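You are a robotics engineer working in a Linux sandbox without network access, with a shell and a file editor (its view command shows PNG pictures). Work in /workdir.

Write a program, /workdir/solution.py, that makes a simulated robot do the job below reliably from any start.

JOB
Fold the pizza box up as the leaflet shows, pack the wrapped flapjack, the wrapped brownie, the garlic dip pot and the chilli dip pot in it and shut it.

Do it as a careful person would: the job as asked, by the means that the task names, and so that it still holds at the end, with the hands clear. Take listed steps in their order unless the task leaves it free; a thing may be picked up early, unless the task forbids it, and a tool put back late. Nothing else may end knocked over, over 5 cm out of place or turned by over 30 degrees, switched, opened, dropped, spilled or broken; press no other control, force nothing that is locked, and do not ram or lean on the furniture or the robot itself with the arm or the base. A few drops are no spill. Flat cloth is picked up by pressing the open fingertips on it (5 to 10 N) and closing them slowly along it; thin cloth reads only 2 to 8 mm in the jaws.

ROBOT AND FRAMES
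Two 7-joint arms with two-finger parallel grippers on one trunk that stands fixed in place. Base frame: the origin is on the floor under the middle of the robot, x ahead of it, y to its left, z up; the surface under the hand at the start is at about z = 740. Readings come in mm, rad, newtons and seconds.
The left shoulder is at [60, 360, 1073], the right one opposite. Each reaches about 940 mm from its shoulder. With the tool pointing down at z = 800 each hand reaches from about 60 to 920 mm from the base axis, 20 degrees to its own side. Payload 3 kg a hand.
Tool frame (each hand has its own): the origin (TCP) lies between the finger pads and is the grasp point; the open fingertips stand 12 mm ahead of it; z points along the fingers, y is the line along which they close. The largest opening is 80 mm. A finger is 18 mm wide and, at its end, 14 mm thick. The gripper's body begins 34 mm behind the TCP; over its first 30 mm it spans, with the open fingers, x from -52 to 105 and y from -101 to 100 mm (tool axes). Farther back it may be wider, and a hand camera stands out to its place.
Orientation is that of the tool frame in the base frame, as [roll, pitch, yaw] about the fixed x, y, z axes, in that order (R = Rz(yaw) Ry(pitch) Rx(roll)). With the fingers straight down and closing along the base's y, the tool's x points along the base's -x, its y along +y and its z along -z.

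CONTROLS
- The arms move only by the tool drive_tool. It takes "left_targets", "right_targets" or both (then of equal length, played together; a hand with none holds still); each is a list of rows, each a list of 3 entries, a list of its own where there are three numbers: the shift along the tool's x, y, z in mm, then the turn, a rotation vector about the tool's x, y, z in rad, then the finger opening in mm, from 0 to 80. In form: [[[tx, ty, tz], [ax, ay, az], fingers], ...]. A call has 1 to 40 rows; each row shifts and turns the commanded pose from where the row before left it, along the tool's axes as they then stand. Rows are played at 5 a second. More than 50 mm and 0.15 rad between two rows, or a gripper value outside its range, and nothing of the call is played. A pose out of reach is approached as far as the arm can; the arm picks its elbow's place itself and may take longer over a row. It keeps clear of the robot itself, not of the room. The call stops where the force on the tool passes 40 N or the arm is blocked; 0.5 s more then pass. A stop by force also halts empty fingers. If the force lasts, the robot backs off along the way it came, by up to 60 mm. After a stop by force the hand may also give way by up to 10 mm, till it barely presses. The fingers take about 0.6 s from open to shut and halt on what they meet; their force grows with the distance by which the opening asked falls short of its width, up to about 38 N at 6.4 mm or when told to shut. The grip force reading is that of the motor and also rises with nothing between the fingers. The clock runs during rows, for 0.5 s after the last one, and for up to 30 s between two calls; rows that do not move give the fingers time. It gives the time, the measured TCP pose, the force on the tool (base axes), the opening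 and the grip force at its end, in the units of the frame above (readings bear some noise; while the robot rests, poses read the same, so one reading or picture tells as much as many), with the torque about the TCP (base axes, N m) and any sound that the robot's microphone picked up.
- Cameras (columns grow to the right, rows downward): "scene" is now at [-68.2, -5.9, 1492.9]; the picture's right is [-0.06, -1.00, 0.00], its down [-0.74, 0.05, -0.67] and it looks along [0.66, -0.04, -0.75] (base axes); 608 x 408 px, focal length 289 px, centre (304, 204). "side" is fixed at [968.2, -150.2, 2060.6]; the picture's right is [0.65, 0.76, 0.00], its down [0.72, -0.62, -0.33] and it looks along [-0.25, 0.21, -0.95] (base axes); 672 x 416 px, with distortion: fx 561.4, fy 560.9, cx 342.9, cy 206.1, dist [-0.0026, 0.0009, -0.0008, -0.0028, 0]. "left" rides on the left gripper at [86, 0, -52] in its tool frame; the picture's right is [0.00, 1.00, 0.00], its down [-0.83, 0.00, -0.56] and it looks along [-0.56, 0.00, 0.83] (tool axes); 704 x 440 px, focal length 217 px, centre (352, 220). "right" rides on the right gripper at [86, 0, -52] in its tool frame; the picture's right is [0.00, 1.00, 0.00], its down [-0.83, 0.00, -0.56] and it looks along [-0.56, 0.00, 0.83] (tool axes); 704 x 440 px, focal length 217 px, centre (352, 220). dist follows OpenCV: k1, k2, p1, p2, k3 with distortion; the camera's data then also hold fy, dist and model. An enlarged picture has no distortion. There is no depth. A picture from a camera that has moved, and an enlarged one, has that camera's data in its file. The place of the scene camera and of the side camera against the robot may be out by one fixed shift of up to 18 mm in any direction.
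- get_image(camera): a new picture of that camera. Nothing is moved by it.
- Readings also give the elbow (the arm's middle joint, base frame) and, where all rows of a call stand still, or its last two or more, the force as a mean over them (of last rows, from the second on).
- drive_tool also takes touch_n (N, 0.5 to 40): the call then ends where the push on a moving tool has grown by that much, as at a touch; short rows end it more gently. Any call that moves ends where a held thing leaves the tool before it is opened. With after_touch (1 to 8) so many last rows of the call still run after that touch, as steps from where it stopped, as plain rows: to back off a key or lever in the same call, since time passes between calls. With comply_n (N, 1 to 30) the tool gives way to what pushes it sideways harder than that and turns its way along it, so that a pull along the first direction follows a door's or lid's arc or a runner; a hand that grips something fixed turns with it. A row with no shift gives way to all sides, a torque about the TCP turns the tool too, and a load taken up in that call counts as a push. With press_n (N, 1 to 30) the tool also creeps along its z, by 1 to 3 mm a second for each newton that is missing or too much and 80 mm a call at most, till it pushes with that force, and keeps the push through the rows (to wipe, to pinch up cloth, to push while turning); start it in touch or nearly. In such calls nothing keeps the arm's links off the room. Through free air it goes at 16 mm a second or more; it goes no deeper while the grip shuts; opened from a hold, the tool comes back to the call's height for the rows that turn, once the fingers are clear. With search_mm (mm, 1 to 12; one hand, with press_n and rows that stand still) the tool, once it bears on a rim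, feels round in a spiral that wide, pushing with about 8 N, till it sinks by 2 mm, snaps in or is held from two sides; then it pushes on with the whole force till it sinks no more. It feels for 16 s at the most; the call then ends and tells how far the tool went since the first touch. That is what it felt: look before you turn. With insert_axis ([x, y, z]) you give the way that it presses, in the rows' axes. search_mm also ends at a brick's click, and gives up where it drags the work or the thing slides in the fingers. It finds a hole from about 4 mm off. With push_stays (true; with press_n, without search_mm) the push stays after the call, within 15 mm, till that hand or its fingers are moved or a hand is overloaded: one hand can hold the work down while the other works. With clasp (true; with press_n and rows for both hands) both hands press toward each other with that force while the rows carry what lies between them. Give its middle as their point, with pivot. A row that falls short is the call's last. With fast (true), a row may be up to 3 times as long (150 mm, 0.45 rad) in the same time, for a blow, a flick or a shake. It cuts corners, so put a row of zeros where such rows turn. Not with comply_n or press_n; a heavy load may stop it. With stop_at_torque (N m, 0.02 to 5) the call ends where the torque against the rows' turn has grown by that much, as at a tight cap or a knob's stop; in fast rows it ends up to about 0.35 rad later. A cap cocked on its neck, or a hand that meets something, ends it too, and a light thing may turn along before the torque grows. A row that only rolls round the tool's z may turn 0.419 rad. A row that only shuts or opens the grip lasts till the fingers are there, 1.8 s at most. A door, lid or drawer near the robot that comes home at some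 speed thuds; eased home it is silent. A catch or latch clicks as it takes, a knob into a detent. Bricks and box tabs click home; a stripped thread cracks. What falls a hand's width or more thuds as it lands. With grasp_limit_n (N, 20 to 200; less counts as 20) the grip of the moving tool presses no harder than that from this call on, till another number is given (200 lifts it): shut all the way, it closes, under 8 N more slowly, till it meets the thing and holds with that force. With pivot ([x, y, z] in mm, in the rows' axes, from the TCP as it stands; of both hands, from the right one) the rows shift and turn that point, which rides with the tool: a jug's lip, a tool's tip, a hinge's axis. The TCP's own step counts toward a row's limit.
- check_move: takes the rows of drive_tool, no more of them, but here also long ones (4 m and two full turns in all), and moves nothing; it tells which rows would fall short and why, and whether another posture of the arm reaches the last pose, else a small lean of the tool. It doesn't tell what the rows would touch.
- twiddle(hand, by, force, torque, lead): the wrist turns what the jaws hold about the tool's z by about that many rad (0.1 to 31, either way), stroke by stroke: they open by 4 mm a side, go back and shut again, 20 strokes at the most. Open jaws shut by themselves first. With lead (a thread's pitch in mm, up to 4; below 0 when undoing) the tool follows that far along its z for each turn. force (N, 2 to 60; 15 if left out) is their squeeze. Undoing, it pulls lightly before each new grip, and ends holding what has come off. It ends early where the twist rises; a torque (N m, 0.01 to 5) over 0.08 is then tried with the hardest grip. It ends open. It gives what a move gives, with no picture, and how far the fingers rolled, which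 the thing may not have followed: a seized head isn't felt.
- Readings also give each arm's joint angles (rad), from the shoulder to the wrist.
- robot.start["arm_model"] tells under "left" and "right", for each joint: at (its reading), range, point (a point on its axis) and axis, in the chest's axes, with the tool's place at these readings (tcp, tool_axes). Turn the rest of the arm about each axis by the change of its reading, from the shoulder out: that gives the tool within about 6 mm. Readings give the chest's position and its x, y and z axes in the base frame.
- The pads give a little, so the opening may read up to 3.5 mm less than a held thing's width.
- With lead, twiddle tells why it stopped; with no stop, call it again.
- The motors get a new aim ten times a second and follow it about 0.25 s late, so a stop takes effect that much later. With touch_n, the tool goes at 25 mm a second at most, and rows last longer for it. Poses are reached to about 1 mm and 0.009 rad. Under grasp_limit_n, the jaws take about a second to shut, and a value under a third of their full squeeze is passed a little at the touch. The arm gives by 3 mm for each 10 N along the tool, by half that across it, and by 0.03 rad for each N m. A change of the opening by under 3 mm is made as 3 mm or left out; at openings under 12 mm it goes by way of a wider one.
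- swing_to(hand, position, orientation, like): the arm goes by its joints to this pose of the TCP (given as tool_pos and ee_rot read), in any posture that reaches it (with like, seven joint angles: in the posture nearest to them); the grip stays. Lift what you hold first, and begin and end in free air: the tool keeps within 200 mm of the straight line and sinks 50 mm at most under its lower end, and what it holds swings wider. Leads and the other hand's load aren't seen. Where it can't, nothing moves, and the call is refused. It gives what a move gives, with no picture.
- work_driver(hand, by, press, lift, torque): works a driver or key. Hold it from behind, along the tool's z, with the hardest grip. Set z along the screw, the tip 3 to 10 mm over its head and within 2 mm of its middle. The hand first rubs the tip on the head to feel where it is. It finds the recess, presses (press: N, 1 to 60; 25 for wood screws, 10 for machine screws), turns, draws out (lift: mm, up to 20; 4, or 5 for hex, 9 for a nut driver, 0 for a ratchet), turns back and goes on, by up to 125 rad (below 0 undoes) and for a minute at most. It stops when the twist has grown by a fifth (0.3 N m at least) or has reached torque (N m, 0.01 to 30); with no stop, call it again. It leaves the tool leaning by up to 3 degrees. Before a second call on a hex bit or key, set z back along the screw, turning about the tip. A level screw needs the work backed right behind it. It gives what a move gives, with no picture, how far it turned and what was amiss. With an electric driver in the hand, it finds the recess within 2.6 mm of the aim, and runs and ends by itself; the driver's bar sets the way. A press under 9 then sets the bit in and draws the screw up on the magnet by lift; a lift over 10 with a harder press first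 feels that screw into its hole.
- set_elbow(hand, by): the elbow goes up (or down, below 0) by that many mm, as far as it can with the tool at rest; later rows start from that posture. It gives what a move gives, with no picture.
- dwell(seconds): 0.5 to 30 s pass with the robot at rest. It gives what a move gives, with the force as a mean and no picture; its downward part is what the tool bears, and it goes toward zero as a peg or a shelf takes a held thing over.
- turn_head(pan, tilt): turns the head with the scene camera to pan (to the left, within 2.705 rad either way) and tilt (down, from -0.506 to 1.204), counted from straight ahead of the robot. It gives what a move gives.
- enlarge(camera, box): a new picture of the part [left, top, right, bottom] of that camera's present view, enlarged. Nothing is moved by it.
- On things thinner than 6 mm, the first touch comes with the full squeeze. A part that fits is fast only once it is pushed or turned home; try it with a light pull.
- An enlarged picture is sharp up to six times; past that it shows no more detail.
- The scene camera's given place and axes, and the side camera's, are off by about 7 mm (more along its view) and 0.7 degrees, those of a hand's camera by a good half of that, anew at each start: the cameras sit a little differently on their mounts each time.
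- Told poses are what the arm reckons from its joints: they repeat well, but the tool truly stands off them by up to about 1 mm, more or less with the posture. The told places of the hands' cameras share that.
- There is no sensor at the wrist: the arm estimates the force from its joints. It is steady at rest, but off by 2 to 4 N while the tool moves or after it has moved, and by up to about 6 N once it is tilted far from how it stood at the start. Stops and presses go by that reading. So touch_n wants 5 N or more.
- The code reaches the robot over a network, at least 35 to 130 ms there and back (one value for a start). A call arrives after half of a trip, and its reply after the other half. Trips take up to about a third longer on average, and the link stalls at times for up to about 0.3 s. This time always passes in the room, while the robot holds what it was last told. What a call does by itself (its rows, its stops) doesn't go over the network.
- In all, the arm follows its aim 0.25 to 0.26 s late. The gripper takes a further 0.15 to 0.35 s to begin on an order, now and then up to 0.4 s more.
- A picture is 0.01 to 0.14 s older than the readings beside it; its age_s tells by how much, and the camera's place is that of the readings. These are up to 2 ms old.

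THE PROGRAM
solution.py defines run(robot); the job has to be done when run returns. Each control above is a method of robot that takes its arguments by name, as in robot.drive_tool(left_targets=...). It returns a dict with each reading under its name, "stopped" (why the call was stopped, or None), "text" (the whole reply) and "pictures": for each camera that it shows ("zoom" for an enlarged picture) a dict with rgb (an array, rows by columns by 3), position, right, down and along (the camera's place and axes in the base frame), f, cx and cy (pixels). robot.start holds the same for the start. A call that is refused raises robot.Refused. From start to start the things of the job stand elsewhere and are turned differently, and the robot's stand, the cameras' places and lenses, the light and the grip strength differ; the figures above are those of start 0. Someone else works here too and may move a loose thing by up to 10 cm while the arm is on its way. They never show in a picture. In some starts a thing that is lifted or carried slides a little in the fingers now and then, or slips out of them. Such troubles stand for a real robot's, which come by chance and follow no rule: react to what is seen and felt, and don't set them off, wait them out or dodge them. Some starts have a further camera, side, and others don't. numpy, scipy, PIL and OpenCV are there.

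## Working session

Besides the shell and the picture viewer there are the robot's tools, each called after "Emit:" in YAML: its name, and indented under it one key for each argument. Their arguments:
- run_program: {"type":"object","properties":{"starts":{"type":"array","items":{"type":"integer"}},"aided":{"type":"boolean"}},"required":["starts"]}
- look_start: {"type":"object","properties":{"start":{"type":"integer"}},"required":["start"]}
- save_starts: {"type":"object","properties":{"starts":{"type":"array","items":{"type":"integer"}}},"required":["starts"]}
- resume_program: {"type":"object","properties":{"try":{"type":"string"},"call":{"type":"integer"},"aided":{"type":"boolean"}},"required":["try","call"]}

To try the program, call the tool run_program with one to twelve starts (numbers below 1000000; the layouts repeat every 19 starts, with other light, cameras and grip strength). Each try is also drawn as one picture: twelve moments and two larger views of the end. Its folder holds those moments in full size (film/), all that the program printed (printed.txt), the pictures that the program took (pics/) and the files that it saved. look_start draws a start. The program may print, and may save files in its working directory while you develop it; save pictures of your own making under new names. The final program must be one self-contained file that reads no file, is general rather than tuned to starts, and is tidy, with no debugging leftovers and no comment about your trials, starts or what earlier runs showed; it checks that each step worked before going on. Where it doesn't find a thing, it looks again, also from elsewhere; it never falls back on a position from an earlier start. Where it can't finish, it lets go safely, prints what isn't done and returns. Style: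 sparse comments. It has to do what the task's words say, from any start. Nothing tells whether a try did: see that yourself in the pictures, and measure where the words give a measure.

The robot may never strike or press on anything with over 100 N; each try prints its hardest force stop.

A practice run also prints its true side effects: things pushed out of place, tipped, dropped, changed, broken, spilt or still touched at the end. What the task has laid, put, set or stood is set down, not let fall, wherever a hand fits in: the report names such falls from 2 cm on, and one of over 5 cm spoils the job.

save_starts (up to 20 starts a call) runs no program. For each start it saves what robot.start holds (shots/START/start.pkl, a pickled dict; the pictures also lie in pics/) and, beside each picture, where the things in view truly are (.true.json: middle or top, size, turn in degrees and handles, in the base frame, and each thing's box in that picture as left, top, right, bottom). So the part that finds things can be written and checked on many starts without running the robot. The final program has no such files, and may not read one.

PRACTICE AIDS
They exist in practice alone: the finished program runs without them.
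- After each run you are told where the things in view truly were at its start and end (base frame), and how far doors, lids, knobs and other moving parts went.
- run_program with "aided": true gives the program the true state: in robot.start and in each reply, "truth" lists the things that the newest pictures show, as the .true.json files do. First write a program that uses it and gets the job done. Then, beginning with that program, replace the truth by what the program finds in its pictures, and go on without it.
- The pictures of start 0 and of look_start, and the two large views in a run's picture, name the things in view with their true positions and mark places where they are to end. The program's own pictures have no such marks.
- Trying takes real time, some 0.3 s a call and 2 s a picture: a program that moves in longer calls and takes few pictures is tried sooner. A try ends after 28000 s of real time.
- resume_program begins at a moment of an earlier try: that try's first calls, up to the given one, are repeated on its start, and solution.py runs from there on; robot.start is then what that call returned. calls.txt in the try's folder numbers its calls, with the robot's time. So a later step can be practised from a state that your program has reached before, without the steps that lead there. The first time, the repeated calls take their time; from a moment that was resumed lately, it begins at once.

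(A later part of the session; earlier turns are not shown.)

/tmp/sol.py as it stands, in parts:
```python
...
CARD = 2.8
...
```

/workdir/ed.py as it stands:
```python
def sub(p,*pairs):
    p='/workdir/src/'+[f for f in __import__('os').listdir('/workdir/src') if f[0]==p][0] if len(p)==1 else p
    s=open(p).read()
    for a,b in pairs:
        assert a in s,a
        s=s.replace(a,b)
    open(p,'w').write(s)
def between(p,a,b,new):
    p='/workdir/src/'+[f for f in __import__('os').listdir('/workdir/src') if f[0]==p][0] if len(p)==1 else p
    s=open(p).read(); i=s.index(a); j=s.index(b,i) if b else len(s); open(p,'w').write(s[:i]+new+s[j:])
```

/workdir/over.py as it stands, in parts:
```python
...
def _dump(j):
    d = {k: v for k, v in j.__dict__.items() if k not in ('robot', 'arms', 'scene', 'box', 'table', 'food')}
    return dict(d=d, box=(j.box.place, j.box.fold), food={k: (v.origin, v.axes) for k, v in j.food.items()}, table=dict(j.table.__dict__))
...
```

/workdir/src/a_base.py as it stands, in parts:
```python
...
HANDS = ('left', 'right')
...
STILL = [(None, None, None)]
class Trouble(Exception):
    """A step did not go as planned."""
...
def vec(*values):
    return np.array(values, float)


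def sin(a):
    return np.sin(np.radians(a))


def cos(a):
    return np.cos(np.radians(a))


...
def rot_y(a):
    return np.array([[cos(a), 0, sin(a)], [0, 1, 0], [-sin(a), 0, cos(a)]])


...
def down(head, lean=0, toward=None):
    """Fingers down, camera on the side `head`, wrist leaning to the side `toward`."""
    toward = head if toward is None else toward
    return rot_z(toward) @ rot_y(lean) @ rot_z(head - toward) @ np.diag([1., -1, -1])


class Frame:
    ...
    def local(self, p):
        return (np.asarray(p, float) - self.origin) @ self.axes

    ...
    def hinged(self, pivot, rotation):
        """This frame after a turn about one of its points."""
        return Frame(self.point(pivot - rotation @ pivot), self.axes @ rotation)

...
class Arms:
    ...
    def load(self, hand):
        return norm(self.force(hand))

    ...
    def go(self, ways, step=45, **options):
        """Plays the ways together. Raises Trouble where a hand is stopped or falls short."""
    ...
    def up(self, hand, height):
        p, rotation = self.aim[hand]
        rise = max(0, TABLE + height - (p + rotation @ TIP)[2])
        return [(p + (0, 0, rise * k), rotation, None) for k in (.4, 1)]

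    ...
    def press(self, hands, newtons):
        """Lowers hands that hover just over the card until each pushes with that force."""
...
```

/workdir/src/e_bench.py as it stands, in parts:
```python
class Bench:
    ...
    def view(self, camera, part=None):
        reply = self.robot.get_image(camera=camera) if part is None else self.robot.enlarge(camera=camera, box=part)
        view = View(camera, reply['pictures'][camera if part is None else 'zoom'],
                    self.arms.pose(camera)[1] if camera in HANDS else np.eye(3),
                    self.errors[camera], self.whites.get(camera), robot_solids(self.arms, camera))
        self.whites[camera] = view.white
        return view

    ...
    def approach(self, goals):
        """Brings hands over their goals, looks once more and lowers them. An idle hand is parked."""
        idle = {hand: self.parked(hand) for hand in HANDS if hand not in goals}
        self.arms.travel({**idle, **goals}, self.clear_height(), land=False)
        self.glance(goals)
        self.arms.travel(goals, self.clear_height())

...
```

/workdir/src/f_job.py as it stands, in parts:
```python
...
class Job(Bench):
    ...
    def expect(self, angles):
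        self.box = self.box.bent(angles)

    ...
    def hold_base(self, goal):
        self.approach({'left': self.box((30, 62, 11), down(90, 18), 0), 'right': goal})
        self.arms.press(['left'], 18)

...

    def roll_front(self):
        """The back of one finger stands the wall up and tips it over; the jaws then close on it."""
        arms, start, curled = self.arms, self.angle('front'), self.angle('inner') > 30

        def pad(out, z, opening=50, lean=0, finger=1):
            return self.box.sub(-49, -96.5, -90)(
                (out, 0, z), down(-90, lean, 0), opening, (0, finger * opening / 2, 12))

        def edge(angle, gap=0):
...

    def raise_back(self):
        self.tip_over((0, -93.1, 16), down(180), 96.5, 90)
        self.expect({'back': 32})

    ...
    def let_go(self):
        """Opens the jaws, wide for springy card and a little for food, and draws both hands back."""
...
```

Emit:
resume_program:
  try: "057_start5"
  call: 205
  aided: true

```text
start 5: the program ran to its end; ended at 331 s after 1 calls; force stops 0; side effects: none; picture: runs/058_start5/film.png
truly, at the start (base frame, mm): pizza box middle [626.0, 213.0, 741.0], turned 34.0 degrees; wrapped flapjack middle [630.0, -80.0, 761.0], turned -95.0 degrees; pizza box inside top [625.0, 214.0, 743.0], turned 34.0 degrees; wrapped brownie middle [706.0, -86.0, 763.0], turned -95.0 degrees; garlic dip pot middle [552.0, -31.0, 765.0], turned -95.0 degrees; chilli dip pot middle [546.0, -115.0, 765.0], turned -95.0 degrees; pizza box right side middle [718.0, 275.0, 741.0], turned to 0.0 degrees (shut 90.0, open 0.0); pizza box back wall middle [561.0, 310.0, 741.0], turned to 0.0 degrees (shut 90.0, open 0.0); pizza box right back ear middle [654.0,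 371.0, 741.0], turned to 0.0 degrees (shut 90.0, open 0.0); small flame crown middle [565.0, -360.0, 757.0], turned -90.0 degrees; burner cap middle [645.0, -360.0, 748.0], turned -90.0 degrees; pizza box front wall middle [691.0, 116.0, 741.0], turned to -0.0 degrees (shut 90.0, open 0.0); pizza box left side middle [534.0, 151.0, 741.0], turned to 0.0 degrees (shut 90.0, open 0.0); pizza box right front ear middle [783.0, 177.0, 741.0], turned to 0.0 degrees (shut 90.0, open 0.0); pizza box left back ear middle [470.0, 247.0, 741.0], turned to 0.0 degrees (shut 90.0, open 0.0); pizza box wall top middle [703.0, 97.0, 741.0], turned to 0.0 degrees (shut 90.0, open 0.0)
truly, at the end (base frame, mm): pizza box middle [533.0, 229.0, 742.0], turned -10.0 degrees; wrapped flapjack middle [630.0, -80.0, 761.0], turned -95.0 degrees; pizza box inside top [533.0, 230.0, 743.0], turned -10.0 degrees; wrapped brownie middle [706.0, -86.0, 763.0], turned -95.0 degrees; garlic dip pot middle [552.0, -31.0, 765.0], turned -95.0 degrees; chilli dip pot middle [546.0, -115.0, 765.0], turned -95.0 degrees; pizza box inner wall middle [508.0, 89.0, 788.0], turned to 1.4 degrees (shut 90.0, open 0.0); pizza box wall top middle [510.0, 102.0, 770.0], turned to 12.3 degrees (shut 90.0, open 0.0); pizza box left back ear middle [479.0, 332.0, 763.0], turned to 91.6 degrees (shut 90.0, open 0.0); pizza box right front ear middle [583.0, 124.0, 761.0], turned to 87.3 degrees (shut 90.0, open 0.0); pizza box front wall middle [513.0, 119.0, 754.0], turned to 40.2 degrees (shut 90.0, open 0.0); pizza box left front ear middle [448.0, 149.0, 763.0], turned to 91.0 degrees (shut 90.0, open 0.0); pizza box right back ear middle [617.0, 308.0, 761.0], turned to 90.3 degrees (shut 90.0, open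 0.0); pizza box back wall middle [553.0, 343.0, 741.0], turned to -0.0 degrees (shut 90.0, open 0.0); pizza box lid middle [573.0, 452.0, 741.0], turned to 0.0 degrees (shut 90.0, open 0.0); pizza box left side middle [441.0, 245.0, 761.0], turned to 84.1 degrees (shut 90.0, open 0.0)
truly, parts that move: pizza box right side turns from 90 (shut) to 0 (open) degrees: 0 at the start, 0 to 158.5 on the way, 90 at the end; pizza box back wall turns from 90 (shut) to 0 (open) degrees: 0 at the start, -2.4 to 9.3 on the way, -0 at the end; pizza box right back ear turns from 90 (shut) to 0 (open) degrees: 0 at the start, -72.4 to 157 on the way, 90.3 at the end; pizza box front wall turns from 90 (shut) to 0 (open) degrees: -0 at the start, -0 to 77.3 on the way, 40.2 at the end; pizza box left side turns from 90 (shut) to 0 (open) degrees: 0 at the start, 0 to 157.5 on the way, 84.1 at the end; pizza box right front ear turns from 90 (shut) to 0 (open) degrees: 0 at the start, -68 to 153.5 on the way, 87.3 at the end; pizza box left back ear turns from 90 (shut) to 0 (open) degrees: 0 at the start, -68.8 to 158.7 on the way, 91.6 at the end; pizza box wall top turns from 90 (shut) to 0 (open) degrees: 0 at the start, 0 to 21.2 on the way, 12.3 at the end
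EXC  in carry_out
    STATES[name] = (j.robot.n, _dump(j)); open('states.pkl', 'wb').write(zlib.compress(pickle.dumps(STATES)))
                                                                                       ~~~~~~~~~~~~^^^^^^^^
AttributeError: Can't get local object '__init__.<locals>.<lambda>'
```

```bash
cd /workdir && sed -i "s/if k not in ('robot', 'arms', 'scene', 'box', 'table', 'food')/if k not in ('robot', 'arms', 'scene', 'box', 'table', 'food', 'start')/" over.py && W=200 ./R 057_start5/ '#### front wall eased' '#### front wall rolled'; ./build dev "from=057_start5:front wall rolled" "until=back wall up"
```

```text
#### front wall eased @181 t=289.8
[182 294] travel:194<approach:772 l[90 -30 78]F[3 3 1]o36 r[-32 -410 229]F[-1 -1 1]o0 
 == glance @183 err [-0.1 -0.3 0.3] [1.0] 
[184 297] travel:194<approach:774 l[92 -31 15]F[2 3 2]o36 
[185 299] pinch:777<tip_over:947 l[92 -31 15]F[2 3 2]o3 Rs=90.0
[186 300] tip_over:949<ease_front:954 l[92 -49 48]F[1 3 3]o3 box=[529 211 791 -10 29] Bw=-2.4 Fw=23.9 Top=3.7
[187 304] wait:136<tip_over:950 
[188 306] tip_over:951<ease_front:954 l[91 -32 14]F[1 2 0]o36 box=[531 226 742 -10 0] Bw=-0.0 Fw=9.8 Top=1.4
[189 310] travel:194<survey:749 l[-25 136 251]F[0 1 1]o36 r[23 -138 249]F[-3 -1 0]o0 
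 == survey @192 [530.7 225. -9.5] err [-0.3 -1. 0.5] [1.0] Fw 11/9.8 
#### front wall up @192 t=309.9
[193 313] travel:194<approach:772 l[28 60 78]F[1 2 0]o0 r[-21 -199 78]F[-2 0 0]o0 
 == glance @195 err [-0.3 -1. 0.5] [0.98] 
[196 315] travel:194<approach:774 l[29 60 11]F[0 3 2]o0 r[-21 -198 20]F[-3 -2 0]o0 
[197 318] press:215<hold_base:959 l[29 60 5]F[-2 2 13]o0 
[198 319] press:221<hold_base:959 l[29 60 5]F[-5 1 20]o0 
[199 324] raise_front:970 (lF[1 5 15]) r[-21 -105 67]F[-2 -2 2]o0 box=[534 230 741 -10 0] Fw=77.0 Top=21.2 In=5.9
[200 326] wait:136<raise_front:971 (lF[1 5 15]) 
[201 329] raise_front:972 (lF[2 5 15]) r[-21 -179 98]F[-4 0 2]o0 Fw=40.3 Top=12.3 In=1.4
[202 331] travel:194<survey:749 l[-25 136 251]F[1 1 -1]o0 r[23 -138 250]F[-3 -1 0]o0 
 == survey @205 [532.5 228.3 -10.] err [-0.5 -0.7 -0.] [0.96] Fw 46/40.2 
#### front wall rolled over @205 t=331.2
resume 057_start5 call 205 front wall rolled over
```

Emit:
resume_program:
  try: "057_start5"
  call: 205
  aided: true

```text
start 5: the program ran to its end; ended at 444 s after 75 calls; force stops 0; side effects: none; picture: runs/059_start5/film.png
truly, at the start (base frame, mm): pizza box middle [626.0, 213.0, 741.0], turned 34.0 degrees; wrapped flapjack middle [630.0, -80.0, 761.0], turned -95.0 degrees; pizza box inside top [625.0, 214.0, 743.0], turned 34.0 degrees; wrapped brownie middle [706.0, -86.0, 763.0], turned -95.0 degrees; garlic dip pot middle [552.0, -31.0, 765.0], turned -95.0 degrees; chilli dip pot middle [546.0, -115.0, 765.0], turned -95.0 degrees; pizza box right side middle [718.0, 275.0, 741.0], turned to 0.0 degrees (shut 90.0, open 0.0); pizza box back wall middle [561.0, 310.0, 741.0], turned to 0.0 degrees (shut 90.0, open 0.0); pizza box right back ear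 middle [654.0, 371.0, 741.0], turned to 0.0 degrees (shut 90.0, open 0.0); small flame crown middle [565.0, -360.0, 757.0], turned -90.0 degrees; burner cap middle [645.0, -360.0, 748.0], turned -90.0 degrees; pizza box front wall middle [691.0, 116.0, 741.0], turned to -0.0 degrees (shut 90.0, open 0.0); pizza box left side middle [534.0, 151.0, 741.0], turned to 0.0 degrees (shut 90.0, open 0.0); pizza box right front ear middle [783.0, 177.0, 741.0], turned to 0.0 degrees (shut 90.0, open 0.0); pizza box left back ear middle [470.0, 247.0, 741.0], turned to 0.0 degrees (shut 90.0, open 0.0); pizza box wall top middle [703.0, 97.0, 741.0], turned to 0.0 degrees (shut 90.0, open 0.0)
truly, at the end (base frame, mm): pizza box middle [536.0, 233.0, 742.0], turned -10.0 degrees; wrapped flapjack middle [630.0, -80.0, 761.0], turned -95.0 degrees; pizza box inside top [536.0, 235.0, 743.0], turned -10.0 degrees; wrapped brownie middle [706.0, -86.0, 763.0], turned -95.0 degrees; garlic dip pot middle [552.0, -31.0, 765.0], turned -95.0 degrees; chilli dip pot middle [546.0, -115.0, 765.0], turned -95.0 degrees; pizza box wall top middle [520.0, 141.0, 781.0], turned to 80.0 degrees (shut 90.0, open 0.0); pizza box front wall middle [519.0, 138.0, 761.0], turned to 89.3 degrees (shut 90.0, open 0.0); pizza box inner wall middle [521.0, 145.0, 763.0], turned to 98.8 degrees (shut 90.0, open 0.0); pizza box left back ear middle [484.0, 336.0, 760.0], turned to 91.2 degrees (shut 90.0, open 0.0); pizza box right front ear middle [586.0, 130.0, 761.0], turned to 89.5 degrees (shut 90.0, open 0.0); pizza box right back ear middle [620.0, 314.0, 761.0], turned to 90.0 degrees (shut 90.0, open 0.0); pizza box back wall middle [555.0, 348.0, 742.0], turned to -0.0 degrees (shut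 90.0, open 0.0); pizza box lid middle [574.0, 457.0, 741.0], turned to 0.0 degrees (shut 90.0, open 0.0); pizza box left side middle [446.0, 249.0, 761.0], turned to 91.7 degrees (shut 90.0, open 0.0); pizza box right side middle [626.0, 218.0, 761.0], turned to 90.2 degrees (shut 90.0, open 0.0)
truly, parts that move: pizza box right side turns from 90 (shut) to 0 (open) degrees: 0 at the start, 0 to 90.3 on the way, 90.2 at the end; pizza box back wall turns from 90 (shut) to 0 (open) degrees: 0 at the start, 0 to 0 on the way, -0 at the end; pizza box right back ear turns from 90 (shut) to 0 (open) degrees: 0 at the start, 0 to 90.3 on the way, 90 at the end; pizza box front wall turns from 90 (shut) to 0 (open) degrees: -0 at the start, -0 to 91.2 on the way, 89.3 at the end; pizza box left side turns from 90 (shut) to 0 (open) degrees: 0 at the start, 0 to 92 on the way, 91.7 at the end; pizza box right front ear turns from 90 (shut) to 0 (open) degrees: 0 at the start, 0 to 99.7 on the way, 89.5 at the end; pizza box left back ear turns from 90 (shut) to 0 (open) degrees: 0 at the start, 0 to 91.6 on the way, 91.2 at the end; pizza box wall top turns from 90 (shut) to 0 (open) degrees: 0 at the start, 0 to 98.6 on the way, 80 at the end
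front wall rolled over: the card is not in the jaws
front wall rolled over: the card is not in the jaws
```

```bash
cd /workdir && W=190 ./R 059 '####' END
```

```text
#### front wall rolled over @206 t=331.3
[207 336] travel:196<approach:774 l[31 61 98]F[0 2 0]o0g25 r[-49 -206 97]F[-2 -1 -1]o50 Rs=90.0
 == glance @209 err [-0.5 -0.7 -0.] [0.98] 
[210 338] travel:196<approach:776 l[31 62 11]F[2 0 3]o0g25 r[-49 -205 49]F[-1 1 -1]o50 
[211 340] press:217<hold_base:961 l[31 62 5]F[-3 1 15]o0g25 
[212 341] press:223<hold_base:961 l[31 62 5]F[-5 0 20]o0g25 
[213 344] roll_front:1001 (lF[-2 0 20]) r[-50 -137 80]F[-4 -2 -2]o50 In=3.1 Top=16.5 Rfe=88.9 Fw=80.7
[214 347] roll_front:1004 (lF[-2 1 19]) r[-49 -82 36]F[-1 -2 5]o50 In=12.8 Top=78.4 Rfe=99.7 Fw=91.2 Lfe=101.2 Ls=86.7
[215 349] roll_front:1007 (lF[-1 1 19]) r[-49 -80 30]F[0 0 2]o44 Top=92.2 Rfe=91.4 Lfe=99.2 Ls=90.9
[216 350] roll_front:1007 (lF[-1 1 19]) r[-49 -79 27]F[0 3 3]o36 In=15.1 Top=97.6 Lfe=96.4
[217 352] roll_front:1011 l[29 221 100]F[1 0 1]o0g25 
[218 354] roll_front:1007 r[-48 -82 23]F[-2 -1 3]o31 STOP stopped in row 1 (right hand): the held thing left the tool; the commanded pose is now the measured ['stopped in row 1 (right hand):
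[219 355] roll_front:1007 l[30 220 100]F[1 1 0]o0g25 r[-49 -83 22]F[0 1 6]o30 In=30.4
[220 356] roll_front:1007 r[-49 -85 21]F[-1 0 7]o27g4 In=37.7
[221 358] roll_front:1007 r[-49 -88 19]F[-2 0 2]o21g3 STOP stopped in row 1 (right hand): the held thing left the tool; the commanded pose is now the measured ['stopped in row 1 (right hand)
[222 358] roll_front:1007 l[30 220 100]F[1 1 0]o0g25 r[-49 -88 19]F[-3 -2 5]o21g4 
[223 360] roll_front:1007 r[-49 -89 19]F[-2 1 6]o19g12 In=57.1
[224 361] roll_front:1007 r[-49 -91 19]F[-3 2 5]o19g24 box=[533 227 741 -10 0] In=58.8 Fw=89.3
[225 362] pinch:779<latch_tabs:1021 r[-49 -91 19]F[-3 1 9]o18g23 
PRINT front wall rolled over: the card is not in the jaws
[226 364] let_go:1218 l[30 220 100]F[1 1 1]o0g25 r[-49 -92 19]F[-2 -1 0]o70 In=32.0 Top=57.1 Rfe=87.3 Fw=52.2 Lfe=89.8
[227 366] let_go:1221 l[30 236 148]F[0 -1 -1]o0g25 r[-49 -94 63]F[0 -2 -2]o70 
[228 370] travel:196<survey:751 l[-24 138 250]F[1 2 0]o0g25 r[24 -138 251]F[-1 0 0]o70 
 == survey @231 [532.3 227.7 -10.] err [-0.7 -0.3 -0.] [0.98] Fw 49/52.2 
[232 375] travel:196<approach:774 l[29 62 94]F[0 0 -1]o0g25 r[-48 -98 94]F[-2 -1 0]o80 
 == glance @234 err [-0.7 -0.3 -0.] [0.98] 
[235 377] travel:196<approach:776 l[30 62 11]F[1 2 2]o0g25 r[-48 -97 37]F[-1 0 1]o80 
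[236 379] press:217<hold_base:961 l[30 62 5]F[-4 0 13]o0g25 
[237 380] press:223<hold_base:961 l[30 62 5]F[-6 0 19]o0g25 
[238 383] roll_front:999 (lF[-2 3 17]) r[-49 -76 42]F[-3 -3 1]o46 box=[535 232 741 -11 0] Top=60.4 Rfe=89.0 Fw=82.1 Lfe=91.4
[239 384] roll_front:1007 (lF[-2 3 18]) r[-49 -81 29]F[-2 1 2]o43 In=41.8 Top=78.4 Fw=76.9
[240 386] roll_front:1007 (lF[-1 3 16]) r[-49 -81 26]F[-2 0 4]o36 In=54.0 Top=73.3 Fw=80.0
[241 388] roll_front:1011 l[30 220 100]F[0 0 0]o0g25 
[242 389] roll_front:1007 r[-49 -84 21]F[-3 1 4]o30 box=[534 230 742 -11 0] In=58.5 Top=80.4 Fw=85.1 Lfe=89.6
[243 390] roll_front:1007 r[-49 -87 19]F[-3 0 1]o24 box=[533 228 741 -10 0] In=54.9 Top=92.4 Fw=87.7
[244 391] roll_front:1007 r[-49 -90 18]F[-2 1 3]o22g4 Top=96.6
[245 393] roll_front:1007 r[-49 -90 18]F[-3 1 6]o19g10 In=60.7
[246 394] roll_front:1007 r[-49 -92 18]F[-1 1 6]o18g22 box=[533 226 741 -10 0] In=65.8 Top=92.0
[247 395] pinch:779<latch_tabs:1021 r[-49 -91 18]F[-2 0 9]o18g32 In=69.8 Top=88.2 Fw=90.3
PRINT front wall rolled over: the card is not in the jaws
[248 398] let_go:1218 l[30 220 100]F[-1 1 -1]o0g26 r[-48 -91 19]F[-2 0 0]o70 box=[534 229 742 -10 0] In=39.1 Top=57.2 Rfe=87.3 Fw=52.2
[249 400] let_go:1221 l[30 235 148]F[0 1 0]o0g25 r[-49 -94 63]F[-3 1 0]o70 
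[250 404] travel:196<survey:751 l[-25 138 250]F[0 2 -1]o0g25 r[25 -139 251]F[-1 0 1]o70 
 == survey @253 [533.4 228.8 -10.] err [-0.6 -0.2 0.] [0.98] Fw 50/52.2 
[254 409] travel:196<approach:774 l[30 62 91]F[1 1 0]o0g25 r[-48 -98 91]F[-1 0 0]o80 
 == glance @256 err [-0.6 -0.2 0.] [0.99] 
[257 411] travel:196<approach:776 l[29 62 11]F[3 1 1]o0g25 r[-49 -97 37]F[-3 -1 0]o80 
[258 414] press:217<hold_base:961 l[30 62 5]F[-2 1 13]o0g25 
[259 415] press:223<hold_base:961 l[30 62 5]F[-4 1 18]o0g25 
[260 418] roll_front:999 (lF[0 6 15]) r[-49 -76 42]F[-2 -1 -1]o46 box=[536 235 741 -11 0] Fw=79.1 Lfe=91.4
[261 419] roll_front:1007 (lF[0 5 15]) r[-49 -80 30]F[-1 1 1]o44 In=49.3 Top=72.5 Fw=74.5
[262 420] roll_front:1007 (lF[0 4 15]) r[-49 -80 27]F[-4 0 6]o37 In=64.3 Top=64.3 Fw=78.3
[263 422] roll_front:1011 l[30 220 101]F[0 1 0]o0g26 
[264 423] roll_front:1007 r[-48 -84 21]F[-3 0 3]o30 box=[535 230 741 -10 0] In=67.5 Top=72.2 Rfe=89.2 Fw=84.1 Lfe=89.7
[265 424] roll_front:1007 r[-49 -87 19]F[-3 -1 2]o26g3 Top=80.3 Fw=86.2
[266 425] roll_front:1007 r[-48 -89 18]F[-1 0 2]o21g3 STOP stopped in row 1 (right hand): the held thing left the tool; the commanded pose is now the measured ['stopped in row 1 (right hand)
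[267 426] roll_front:1007 l[30 220 100]F[0 2 1]o0g25 r[-49 -88 18]F[-1 0 3]o21 Fw=87.9
[268 428] roll_front:1007 r[-50 -90 17]F[-2 0 4]o19g8 In=69.3 Top=90.4
[269 429] roll_front:1007 r[-49 -92 17]F[-1 1 4]o17g18 box=[534 227 741 -10 0] In=77.0 Top=84.3 Fw=89.5
[270 430] pinch:779<latch_tabs:1021 r[-49 -92 17]F[-2 -2 10]o15g32 In=86.1 Top=77.9
[271 431] latch_tabs:1023<roll_front:1012 r[-49 -92 18]F[-1 0 10]o16g32 In=87.8 Rfe=93.2 Lfe=93.6
[272 432] latch_tabs:1023<roll_front:1012 r[-48 -92 17]F[-3 0 6]o17g32 Top=76.1
[273 434] latch_tabs:1023<roll_front:1012 r[-48 -94 17]F[-5 -1 11]o15g30 box=[535 229 741 -10 0] In=104.2 Top=68.6 Lfe=92.0
[274 435] latch_tabs:1023<roll_front:1012 r[-48 -94 17]F[-4 -1 10]o13g32 box=[535 231 741 -10 0] In=102.6 Top=77.9 Rfe=90.0 Lfe=89.9
[275 436] latch_tabs:1023<roll_front:1012 r[-48 -94 16]F[-3 -2 10]o15g32 ['heard: click, click'] In=100.6 Top=80.0
[276 439] latch_tabs:1028<roll_front:1012 r[-49 -93 52]F[-1 1 -1]o30 box=[536 233 742 -10 0] In=98.8
[277 443] travel:196<survey:751 l[-24 138 250]F[1 2 0]o0g25 r[24 -137 250]F[-3 -1 0]o30 
 == survey @280 [535.5 232.6 -9.6] err [-0.5 -0.4 0.4] [0.97] Fw 89/89.3 
#### back wall up @280 t=443.4
END 443.4 cpu 3 {'box': array([536., 233., 742., -10., 0.]), 'wrapped flapjack': array([630., -80., 761., -95., 0.]), 'wrapped brownie': array([706., -86., 763., -95., 0.]), 'garlic dip pot'
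```

```bash
cd /workdir && python3 - <<'E'
from ed import *
between('f','    def roll_front(self):','    def raise_back(self):','''    def on_front(self, out, z, opening, lean=0, finger=1, tilt=0):
        """A pad's tip (1 the inner, -1 the outer, 0 midway) over a tab, in the frame of the tilted front wall."""
        wall = self.box.sub(-49, -96.5, -90).hinged(vec(0, 0, CARD / 2), rot_y(tilt))
        return wall((out, 0, z), down(-90, lean, 0), opening, (0, finger * opening / 2, 12))

    def roll_front(self):
        """The back of one finger stands the wall up and tips it over; the jaws then close on it."""
        arms, pad, start, curled = self.arms, self.on_front, self.angle('front'), self.angle('inner') > 20

        def edge(angle, gap=0):
            return pad(83.5 * cos(angle) + 14 + gap, 83.5 * sin(angle) - 11, 50)

        def back(angle, gap=0):
            return pad(39 * cos(angle) + 1.4 + gap, 39 * sin(angle) - 6, 80, 18, -1)

        def curling(angle):
            out, z = -6.8 - 32 * cos(angle) - 1.4 * sin(angle), 38 - 32 * sin(angle) + 1.4 * cos(angle)
            lean, tilt = np.interp(angle, (0, 65), (12, 0)), np.interp(angle, (30, 65), (0, 20))
            return pad(out, z, (2.5 - out + 3 * (angle < 20)) / cos(lean), lean, tilt=tilt)
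        self.hold_base(back(start, 12) if curled else edge(start, 12))
        if curled:
            arms.go({'right': [*map(back, np.linspace(start, 92, 4)), pad(1, 34, 46, 18, -1)] + STILL}, step=7)
        else:
            arms.go({'right': [*map(edge, np.linspace(start, 68, 3)), pad(30, 77, 50), pad(15, 81, 50)]}, step=10)
            way = [pad(14 - 41 * sin(a) + 1.4 * cos(a), 40.5 + 41 * cos(a) + 1.4 * sin(a), 50, a / 6)
                   for a in (10, 20, 30, 40, 48, 55)]
            arms.go({'right': way + [pad(-31, 55, 50, 12), pad(-39.5, 40, 50, 12)]}, step=7)
        self.expect({'front': 52, 'top': 55, 'inner': 45})
        for angle in (15, 30, 45, 55, 65, 75):
            arms.go({'right': [curling(angle)]}, step=6)
            if arms.load('right') > 28:
                raise Trouble('the wall jams')
            if angle == 30:
                arms.go({'left': arms.up('left', 60) + [self.box((30, 220, 100), down(90, 18))]})
        self.latch_tabs()

    def latch_tabs(self):
        """Pinches the wall while it leans out, with its tabs off the base, and rocks it up until they click home."""
        arms = self.arms

        def astride(tilt, opening=0, z=11):
            return self.on_front(-3.4, z, opening, min(tilt, 0), 0, max(tilt, 0))
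        arms.clicks = 0
        for tilt in (20, 10, 0, -6, -12) * 3:
            arms.go({'right': [astride(tilt)] + STILL * (8 if tilt == 20 else 2)})
            if arms.clicks > 1:
                self.expect({'front': 89.5, 'top': 80, 'inner': 99})
                break
        opening = 30 if arms.clicks > 1 else 70
        arms.go({'right': [astride(tilt, opening)] + STILL * 2 + [astride(0, opening, 55)]})

''')
E
./build dev "from=057_start5:front wall rolled" "until=back wall up"
```

```text
resume 057_start5 call 205 front wall rolled over
```

Emit:
resume_program:
  try: "057_start5"
  call: 205
  aided: true

```text
start 5: the program ran to its end; ended at 383 s after 34 calls; force stops 0; side effects: none; picture: runs/060_start5/film.png
truly, at the start (base frame, mm): pizza box middle [626.0, 213.0, 741.0], turned 34.0 degrees; wrapped flapjack middle [630.0, -80.0, 761.0], turned -95.0 degrees; pizza box inside top [625.0, 214.0, 743.0], turned 34.0 degrees; wrapped brownie middle [706.0, -86.0, 763.0], turned -95.0 degrees; garlic dip pot middle [552.0, -31.0, 765.0], turned -95.0 degrees; chilli dip pot middle [546.0, -115.0, 765.0], turned -95.0 degrees; pizza box right side middle [718.0, 275.0, 741.0], turned to 0.0 degrees (shut 90.0, open 0.0); pizza box back wall middle [561.0, 310.0, 741.0], turned to 0.0 degrees (shut 90.0, open 0.0); pizza box right back ear middle [654.0, 371.0, 741.0], turned to 0.0 degrees (shut 90.0, open 0.0); small flame crown middle [565.0, -360.0, 757.0], turned -90.0 degrees; burner cap middle [645.0, -360.0, 748.0], turned -90.0 degrees; pizza box front wall middle [691.0, 116.0, 741.0], turned to -0.0 degrees (shut 90.0, open 0.0); pizza box left side middle [534.0, 151.0, 741.0], turned to 0.0 degrees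 (shut 90.0, open 0.0); pizza box right front ear middle [783.0, 177.0, 741.0], turned to 0.0 degrees (shut 90.0, open 0.0); pizza box left back ear middle [470.0, 247.0, 741.0], turned to 0.0 degrees (shut 90.0, open 0.0); pizza box wall top middle [703.0, 97.0, 741.0], turned to 0.0 degrees (shut 90.0, open 0.0)
truly, at the end (base frame, mm): pizza box middle [534.0, 233.0, 742.0], turned -10.0 degrees; wrapped flapjack middle [630.0, -80.0, 761.0], turned -95.0 degrees; pizza box inside top [535.0, 235.0, 743.0], turned -10.0 degrees; wrapped brownie middle [706.0, -86.0, 763.0], turned -95.0 degrees; garlic dip pot middle [552.0, -31.0, 765.0], turned -95.0 degrees; chilli dip pot middle [546.0, -115.0, 765.0], turned -95.0 degrees; pizza box wall top middle [518.0, 141.0, 781.0], turned to 80.0 degrees (shut 90.0, open 0.0); pizza box front wall middle [517.0, 138.0, 761.0], turned to 89.3 degrees (shut 90.0, open 0.0); pizza box inner wall middle [519.0, 145.0, 763.0], turned to 98.8 degrees (shut 90.0, open 0.0); pizza box right front ear middle [584.0, 129.0, 761.0], turned to 89.5 degrees (shut 90.0, open 0.0); pizza box left back ear middle [482.0, 336.0, 761.0], turned to 91.4 degrees (shut 90.0, open 0.0); pizza box right back ear middle [619.0, 313.0, 761.0], turned to 90.2 degrees (shut 90.0, open 0.0); pizza box back wall middle [555.0, 347.0, 741.0], turned to -0.0 degrees (shut 90.0, open 0.0); pizza box lid middle [574.0, 457.0, 741.0], turned to 0.0 degrees (shut 90.0, open 0.0); pizza box left side middle [444.0, 249.0, 761.0], turned to 90.1 degrees (shut 90.0, open 0.0); pizza box right side middle [624.0, 217.0, 761.0], turned to 89.9 degrees (shut 90.0, open 0.0)
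truly, parts that move: pizza box right side turns from 90 (shut) to 0 (open) degrees: 0 at the start, 0 to 90 on the way, 89.9 at the end; pizza box back wall turns from 90 (shut) to 0 (open) degrees: 0 at the start, -2.6 to 0 on the way, -0 at the end; pizza box right back ear turns from 90 (shut) to 0 (open) degrees: 0 at the start, 0 to 90.3 on the way, 90.2 at the end; pizza box front wall turns from 90 (shut) to 0 (open) degrees: -0 at the start, -0 to 91.2 on the way, 89.3 at the end; pizza box left side turns from 90 (shut) to 0 (open) degrees: 0 at the start, 0 to 90.2 on the way, 90.1 at the end; pizza box right front ear turns from 90 (shut) to 0 (open) degrees: 0 at the start, 0 to 100.7 on the way, 89.5 at the end; pizza box left back ear turns from 90 (shut) to 0 (open) degrees: 0 at the start, 0 to 91.6 on the way, 91.4 at the end; pizza box wall top turns from 90 (shut) to 0 (open) degrees: 0 at the start, 0 to 98 on the way, 80 at the end
```

```bash
cd /workdir && W=190 ./R 060 '####' END
```

```text
#### front wall rolled over @206 t=331.3
[207 336] travel:196<approach:774 l[30 62 97]F[0 1 0]o0g25 r[-49 -205 97]F[-2 0 0]o50 Rs=90.0
 == glance @209 err [-0.5 -0.7 -0.] [0.98] 
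[210 338] travel:196<approach:776 l[31 62 11]F[2 0 2]o0g26 r[-49 -206 48]F[-1 1 -1]o50 
[211 340] press:217<hold_base:961 l[31 61 5]F[-2 -1 15]o0g25 
[212 341] press:223<hold_base:961 l[31 62 5]F[-4 0 20]o0g25 
[213 344] roll_front:1000 (lF[-3 1 20]) r[-49 -137 81]F[-4 -2 -1]o50 In=3.2 Top=16.6 Rfe=88.9 Fw=80.6
[214 347] roll_front:1003 (lF[-1 1 20]) r[-49 -82 37]F[-1 -3 6]o49 In=16.6 Top=74.2 Rfe=100.7 Fw=91.2 Lfe=100.6
[215 349] roll_front:1006 (lF[-2 1 19]) r[-49 -80 29]F[0 1 2]o45 Top=88.5 Rfe=90.2 Lfe=97.0 Ls=89.7
[216 350] roll_front:1006 (lF[-2 1 19]) r[-48 -80 24]F[0 -1 3]o38 In=20.2 Top=98.0 Fw=87.8 Lfe=90.1
[217 351] roll_front:1010 l[30 220 100]F[2 1 -1]o0g26 
[218 352] roll_front:1006 r[-49 -83 20]F[-1 0 5]o34 In=28.1
[219 354] roll_front:1006 r[-49 -85 18]F[-2 -1 0]o29g4 STOP stopped in row 1 (right hand): the held thing left the tool; the commanded pose is now the measured ['stopped in row 1 (right hand
[220 356] roll_front:1006 l[30 220 100]F[1 1 -1]o0g25 r[-49 -87 18]F[-3 0 0]o29g3 STOP stopped in row 1 (right hand): the held thing left the tool; the commanded pose is now the measured ['s
[221 357] roll_front:1006 l[30 220 100]F[1 1 -1]o0g25 r[-49 -87 18]F[-3 0 5]o29 
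[222 358] roll_front:1006 r[-48 -90 15]F[-1 -1 6]o25g3 In=47.9
[223 359] roll_front:1006 r[-48 -91 13]F[-2 0 7]o20g12 In=59.7
[224 361] latch_tabs:1021<roll_front:1011 r[-48 -97 13]F[-3 -1 5]o19g29 box=[531 221 742 -10 0]
[225 363] latch_tabs:1021<roll_front:1011 r[-48 -95 14]F[-2 -1 9]o19g27 box=[532 223 741 -10 0] Top=96.3
[226 364] latch_tabs:1021<roll_front:1011 r[-48 -93 15]F[-2 -2 8]o19g29 box=[533 225 741 -10 0] In=65.8 Top=91.7 Fw=89.6
[227 365] latch_tabs:1021<roll_front:1011 r[-48 -91 16]F[-2 -2 8]o20g32 box=[533 227 741 -10 0] In=70.7 Top=87.2 Rfe=93.2 Lfe=93.3
[228 366] latch_tabs:1021<roll_front:1011 r[-48 -92 16]F[-1 -3 9]o22g32 
[229 369] latch_tabs:1021<roll_front:1011 r[-49 -96 16]F[-2 0 10]o12g29 box=[531 225 762 -10 12] In=99.5 Top=72.5 Rfe=89.5 Lfe=89.5 Bw=-2.6 Lid=-1.6
[230 371] latch_tabs:1021<roll_front:1011 r[-48 -94 15]F[-2 1 7]o12g28 box=[532 227 746 -10 3]
[231 373] latch_tabs:1021<roll_front:1011 r[-48 -93 14]F[0 -1 7]o9g32 box=[533 229 742 -10 0] In=110.0 Top=70.1 Bw=-0.1 Lid=0.0
[232 374] latch_tabs:1021<roll_front:1011 r[-48 -92 14]F[0 1 7]o10g32 box=[534 231 741 -10 0] In=104.6 Top=75.9
[233 375] latch_tabs:1021<roll_front:1011 r[-48 -92 13]F[-2 0 5]o12g32 ['heard: click, click'] In=100.3 Top=80.4
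[234 377] latch_tabs:1026<roll_front:1011 r[-49 -91 14]F[-2 1 -1]o30 ["right hand out of reach, approached as far as the arm can: row 1 (row 1: the arm can't take that pose from this posture
[235 379] latch_tabs:1026<roll_front:1011 r[-50 -95 51]F[-2 -1 0]o30 
[236 383] travel:196<survey:751 l[-24 138 250]F[2 2 -2]o0g25 r[23 -140 247]F[-3 0 0]o30 
 == survey @239 [534.3 232.1 -9.9] err [0.3 -0.9 0.1] [0.97] Fw 88/89.3 
#### back wall up @239 t=383.1
END 383.1 cpu 1 {'box': array([534., 233., 742., -10., 0.]), 'wrapped flapjack': array([630., -80., 761., -95., 0.]), 'wrapped brownie': array([706., -86., 763., -95., 0.]), 'garlic dip pot'
```

```bash
cd /workdir && grep -h "out of reach" runs/060*/log.txt runs/057_start9/log.txt | cut -c100-700; cat fake2.py | head -80
```

```text
approached as far as the arm can: row 1 (row 1: the arm can't take that pose from this posture; short by 0.0 mm and 0.052 rad)"] box=[534 233 742 -10   0]
pproached as far as the arm can: row 1 (row 1: the arm can't take that pose from this posture; short by 0.0 mm and 0.052 rad)"] box=[528 322 742 -10   0]
"""dry run of src/ with perfect vision: python3 fake2.py 7,9 [v]"""
import sys,glob
exec(open('fake.py').read().split("if __name__")[0])
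SRC=''.join(open(f).read() for f in sorted(glob.glob('src/[a-f]_*.py')))
open('/tmp/sol.py','w').write(SRC)
G={}; exec(compile(SRC,'solution.py','exec'),G)
Job,Arms,Box,Frame,View=[G[k] for k in('Job','Arms','Box','Frame','View')]
def setup(n,quiet):
    f=Fake(n,quiet); j=Job(f); T={t['name']:t for t in f.start['truth']}; t=T['pizza box']
    V={c:View(c,f.start['pictures'][c],np.eye(3) if c=='scene' else j.arms.pose(c)[1],np.zeros(6),None,G['robot_solids'](j.arms,c)) for c in ('scene','left','right')}
    j.box=Box((*t['centre'][:2],t['yaw']),{}); b=G['search'](V['scene'],j.box,[t['yaw']])
    G['fit'](list(V.values()),b,errors=j.errors,reaches=(30,22,16,10,6,4,3))
    j.food={k:Frame.flat(*T[k]['centre'][:2],T[k]['yaw'],750) for k in G['FOOD']}; j.packed=set()
    j.table.update(V['scene'],j.box,j.food.values())
    j.glance=lambda h:None; j.find_food=lambda n:j.food[n]; j.see_food=lambda n,g,h:([j.arms.travel({'left':j.parked('left'),'right':Frame.flat(*g.origin[:2],h)((0,a,85),G['down'](0),60)},85,land=False) for a in (0,60,-60)],g)[1]
    def survey(*a):
        x,y=np.clip(j.box.origin[:2],(500,40),(570,260)); j.arms.travel(j.overhead(x,y),j.clear_height())
        for h in f.q: j.arms.untwist(h)
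        if os.environ.get('NOM'):
            v=A(eval(os.environ['NOM']))
            for h,k in (('left',1),('right',-1)):
                q=f.q[h].copy(); q[:6]=v*A([k,1,k,1,k,1]); q[6]=-.785-k*.785
                f.q[h]=f.arm[h].ik(*f.cmd[h],q,40)[0]
        if os.environ.get('QL'): print(f.n,*[f.q[h].round(2).tolist() for h in f.q])
    j.survey=survey
    def press(hands,n): j.arms.go({h:[(j.arms.aim[h][0]-(0,0,3),None,None)] for h in hands})
    j.arms.press=press; j.arms.bear=lambda h,p,d,n:(j.arms.go({h:[p(d)]}),d)[1]; j.pinch=lambda h,g,*a:j.arms.go({h:[(*g[:2],0)]})
    j.arms.opening=lambda h:44; j.arms.load=lambda h:20; j.arms.force=lambda h:np.array([0,0,0.])
    return f,j
if __name__=='__main__':
  for n in sys.argv[1].split(','):
    f,j=setup(int(n),len(sys.argv)<3 or (2 if sys.argv[2]=='q' else 0))
    for x,turn in ((480,0),(600,175),(540,90)): j.arms.travel(j.overhead(x,140,turn),200)
    last=j.box.place; o=[f'{n}: {last.round()}']
    for step in j.steps():
        j.carry_out(*step)
        if np.abs(j.box.place-last).max()>1: last=j.box.place; o.append(f'{step[0]} {last.round()} m{j.table.margin(step[1],last[None])[0]:.0f}')
    print(*o,'| time',round(f.t),'calls',f.n,'low',f.low.round(),'issues',len(f.issues),'j6',*[f'{a}@{b}' for a,b in f.j6.values()],'swings',f.sw,'j5',*[f'{a}@{b}' for a,b in f.j5.values()])
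```

```bash
cd /workdir && python3 - <<'E'
from ed import *
between('f','    def on_front(self','    def roll_front(self):','''    def on_front(self, out, z, opening, lean=0, finger=1):
        """The tip of a pad (1 the inner, -1 the outer, 0 midway) in line with one of the front wall's tabs."""
        return self.box.sub(-49, -96.5, -90)((out, 0, z), down(-90, lean, 0), opening, (0, finger * opening / 2, 12))

''')
between('f','        def curling(angle):','        self.hold_base(back','''        def curling(angle):
            out, lean = -6.8 - 32.5 * cos(angle) - 1.4 * sin(angle), np.interp(angle, (0, 65), (12, 0))
            z = 40.5 - 32.5 * sin(angle) + 1.4 * cos(angle) - np.interp(angle, (55, 75), (3, 0))
            return pad(out, z, (2.5 - out + 3 * (angle < 20)) / cos(lean), lean)
''')
between('f','    def latch_tabs(self):','    def raise_back(self):','''    def latch_tabs(self):
        """Pinches the double wall and rocks it: outward frees tabs that jam on the base, inward clicks them home."""
        arms = self.arms

        def astride(lean, opening=0, z=11):
            return self.on_front(-3.4 + lean / 14, z, opening, lean, 0)
        arms.clicks = 0
        arms.go({'right': [astride(0)] + STILL * 6})
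        for lean in (-4, -8, -12, 12, 0, -6, -12, -16, 16, 0, -8, -14, -20):
            arms.go({'right': [astride(lean)] + STILL * 2})
            if arms.clicks > 1:
                self.expect({'front': 89.5, 'top': 80, 'inner': 99})
                break
        opening = 30 if arms.clicks > 1 else 70
        arms.go({'right': [astride(0, opening)] + STILL * 2 + [astride(0, opening, 55)]})

''')
E
./build dev "from=057_start5:front wall rolled" "until=back wall up"
```

```text
resume 057_start5 call 205 front wall rolled over
```

Emit:
resume_program:
  try: "057_start5"
  call: 205
  aided: true

```text
start 5: the program ran to its end; ended at 375 s after 30 calls; force stops 0; side effects: none; picture: runs/061_start5/film.png
truly, at the start (base frame, mm): pizza box middle [626.0, 213.0, 741.0], turned 34.0 degrees; wrapped flapjack middle [630.0, -80.0, 761.0], turned -95.0 degrees; pizza box inside top [625.0, 214.0, 743.0], turned 34.0 degrees; wrapped brownie middle [706.0, -86.0, 763.0], turned -95.0 degrees; garlic dip pot middle [552.0, -31.0, 765.0], turned -95.0 degrees; chilli dip pot middle [546.0, -115.0, 765.0], turned -95.0 degrees; pizza box right side middle [718.0, 275.0, 741.0], turned to 0.0 degrees (shut 90.0, open 0.0); pizza box back wall middle [561.0, 310.0, 741.0], turned to 0.0 degrees (shut 90.0, open 0.0); pizza box right back ear middle [654.0, 371.0, 741.0], turned to 0.0 degrees (shut 90.0, open 0.0); small flame crown middle [565.0, -360.0, 757.0], turned -90.0 degrees; burner cap middle [645.0, -360.0, 748.0], turned -90.0 degrees; pizza box front wall middle [691.0, 116.0, 741.0], turned to -0.0 degrees (shut 90.0, open 0.0); pizza box left side middle [534.0, 151.0, 741.0], turned to 0.0 degrees (shut 90.0, open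 0.0); pizza box right front ear middle [783.0, 177.0, 741.0], turned to 0.0 degrees (shut 90.0, open 0.0); pizza box left back ear middle [470.0, 247.0, 741.0], turned to 0.0 degrees (shut 90.0, open 0.0); pizza box wall top middle [703.0, 97.0, 741.0], turned to 0.0 degrees (shut 90.0, open 0.0)
truly, at the end (base frame, mm): pizza box middle [534.0, 232.0, 742.0], turned -10.0 degrees; wrapped flapjack middle [630.0, -80.0, 761.0], turned -95.0 degrees; pizza box inside top [534.0, 234.0, 743.0], turned -10.0 degrees; wrapped brownie middle [706.0, -86.0, 763.0], turned -95.0 degrees; garlic dip pot middle [552.0, -31.0, 765.0], turned -95.0 degrees; chilli dip pot middle [546.0, -115.0, 765.0], turned -95.0 degrees; pizza box wall top middle [517.0, 140.0, 781.0], turned to 80.1 degrees (shut 90.0, open 0.0); pizza box front wall middle [517.0, 137.0, 761.0], turned to 89.3 degrees (shut 90.0, open 0.0); pizza box inner wall middle [518.0, 144.0, 763.0], turned to 98.7 degrees (shut 90.0, open 0.0); pizza box left back ear middle [482.0, 335.0, 761.0], turned to 91.4 degrees (shut 90.0, open 0.0); pizza box right front ear middle [584.0, 128.0, 761.0], turned to 89.5 degrees (shut 90.0, open 0.0); pizza box right back ear middle [618.0, 312.0, 761.0], turned to 90.1 degrees (shut 90.0, open 0.0); pizza box back wall middle [554.0, 347.0, 742.0], turned to -0.0 degrees (shut 90.0, open 0.0); pizza box lid middle [573.0, 456.0, 741.0], turned to 0.0 degrees (shut 90.0, open 0.0); pizza box left side middle [444.0, 248.0, 761.0], turned to 90.4 degrees (shut 90.0, open 0.0); pizza box right side middle [624.0, 216.0, 761.0], turned to 90.0 degrees (shut 90.0, open 0.0)
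truly, parts that move: pizza box right side turns from 90 (shut) to 0 (open) degrees: 0 at the start, 0 to 90 on the way, 90 at the end; pizza box back wall turns from 90 (shut) to 0 (open) degrees: 0 at the start, -2.5 to 0.4 on the way, -0 at the end; pizza box right back ear turns from 90 (shut) to 0 (open) degrees: 0 at the start, 0 to 90.3 on the way, 90.1 at the end; pizza box front wall turns from 90 (shut) to 0 (open) degrees: -0 at the start, -0 to 91.2 on the way, 89.3 at the end; pizza box left side turns from 90 (shut) to 0 (open) degrees: 0 at the start, 0 to 90.4 on the way, 90.4 at the end; pizza box right front ear turns from 90 (shut) to 0 (open) degrees: 0 at the start, 0 to 101.3 on the way, 89.5 at the end; pizza box left back ear turns from 90 (shut) to 0 (open) degrees: 0 at the start, 0 to 91.6 on the way, 91.4 at the end; pizza box wall top turns from 90 (shut) to 0 (open) degrees: 0 at the start, 0 to 98 on the way, 80.1 at the end
```

```bash
cd /workdir && W=190 ./R 061 '####' END | tail -n +8
```

```text
[214 347] roll_front:1002 (lF[-1 2 18]) r[-48 -82 38]F[-2 -3 6]o49 In=17.1 Top=72.7 Rfe=101.3 Fw=91.2 Lfe=100.5
[215 349] roll_front:1005 (lF[-2 2 19]) r[-48 -79 29]F[1 1 2]o45 Top=87.8 Rfe=89.8 Lfe=96.9 Ls=89.5
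[216 350] roll_front:1005 (lF[-1 1 19]) r[-48 -79 23]F[0 0 3]o39 In=21.1 Top=97.8 Fw=88.2 Lfe=90.5
[217 352] roll_front:1009 l[30 220 100]F[1 1 -1]o0g25 
[218 353] roll_front:1005 r[-48 -80 17]F[-3 0 4]o34 box=[534 231 741 -10 0] In=35.0
[219 354] roll_front:1005 r[-49 -83 13]F[-3 1 3]o30 In=49.4
[220 356] roll_front:1005 r[-49 -87 11]F[-3 -2 2]o24g3 STOP stopped in row 1 (right hand): the held thing left the tool; the commanded pose is now the measured ['stopped in row 1 (right hand
[221 357] roll_front:1005 l[30 220 100]F[1 1 1]o0g25 r[-49 -87 11]F[-2 -2 3]o24g3 
[222 358] roll_front:1005 r[-49 -89 11]F[-2 0 3]o22g11 In=60.2
[223 360] latch_tabs:1019<roll_front:1010 r[-48 -93 12]F[-3 0 2]o17g26 box=[533 226 742 -10 0] In=84.7 Top=79.4 Fw=89.8
[224 361] latch_tabs:1021<roll_front:1010 r[-49 -92 12]F[-3 0 3]o17g24 In=91.4 Top=74.6 Rfe=92.9 Lfe=93.0
[225 362] latch_tabs:1021<roll_front:1010 r[-48 -92 12]F[-2 1 3]o15g19 box=[533 229 741 -10 0] In=101.1 Top=70.0
[226 364] latch_tabs:1021<roll_front:1010 r[-48 -92 12]F[-3 0 5]o12g32 box=[534 232 742 -10 0] In=110.4 Rfe=89.9 Lfe=89.9
[227 366] latch_tabs:1021<roll_front:1010 r[-49 -94 12]F[-1 0 5]o9g32 box=[532 229 761 -10 12] Bw=-2.5 Lid=-1.6
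[228 367] latch_tabs:1021<roll_front:1010 r[-49 -93 12]F[-1 1 3]o9g32 box=[533 229 742 -10 0] Bw=-0.1 Lid=0.1
[229 368] latch_tabs:1021<roll_front:1010 r[-48 -92 12]F[0 1 3]o10g32 box=[534 231 742 -10 0] In=105.3 Top=75.1
[230 369] latch_tabs:1021<roll_front:1010 r[-49 -91 12]F[-2 1 4]o12g32 ['heard: click, click'] box=[534 233 742 -10 0] In=100.1 Top=80.5
[231 371] latch_tabs:1026<roll_front:1010 r[-49 -93 55]F[-2 -1 0]o30 
[232 375] travel:196<survey:751 l[-24 138 250]F[1 0 -3]o0g26 r[24 -138 251]F[-2 -1 -1]o30 
 == survey @235 [533.3 231.2 -9.8] err [-0.7 -0.8 0.2] [0.98] Fw 86/89.3 
#### back wall up @235 t=375.2
END 375.2 cpu 1 {'box': array([534., 232., 742., -10., 0.]), 'wrapped flapjack': array([630., -80., 761., -95., 0.]), 'wrapped brownie': array([706., -86., 763., -95., 0.]), 'garlic dip pot'
```

```bash
cd /workdir
cat > x2.py <<'E'
def _run(robot):
    j = Job(robot); j.start(); arms = j.arms
    poses = {'left': (vec(35, 165, 10), down(60)), 'right': (vec(-110, -75, 10), down(240))}
    poses = {'left': (vec(0, 215, 10), down(90)), 'right': (vec(-60, -45, 10), down(270))}
    j.approach({hand: j.box(*pose, 0) for hand, pose in poses.items()})
    j.view('left')
    arms.press(HANDS, 12)
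    held = {hand: (j.box.local(p), j.box.axes.T @ r) for hand, (p, r) in arms.aim.items()}
    for x, y in ((0, -10), (0, -20), (-5, -30), (-12, -40), (-30, -48), (-60, -52)):
        arms.go({hand: [j.box.sub(x, y)(*held[hand], at=(0, 0, 0))] + STILL * 2 for hand in HANDS}, step=4)
        j.view('left')
    j.let_go(); j.view('scene')
E
./build dev "from=057_start0:first side eased" extra=x2.py
```

```text
resume 057_start0 call 19 first side eased
```

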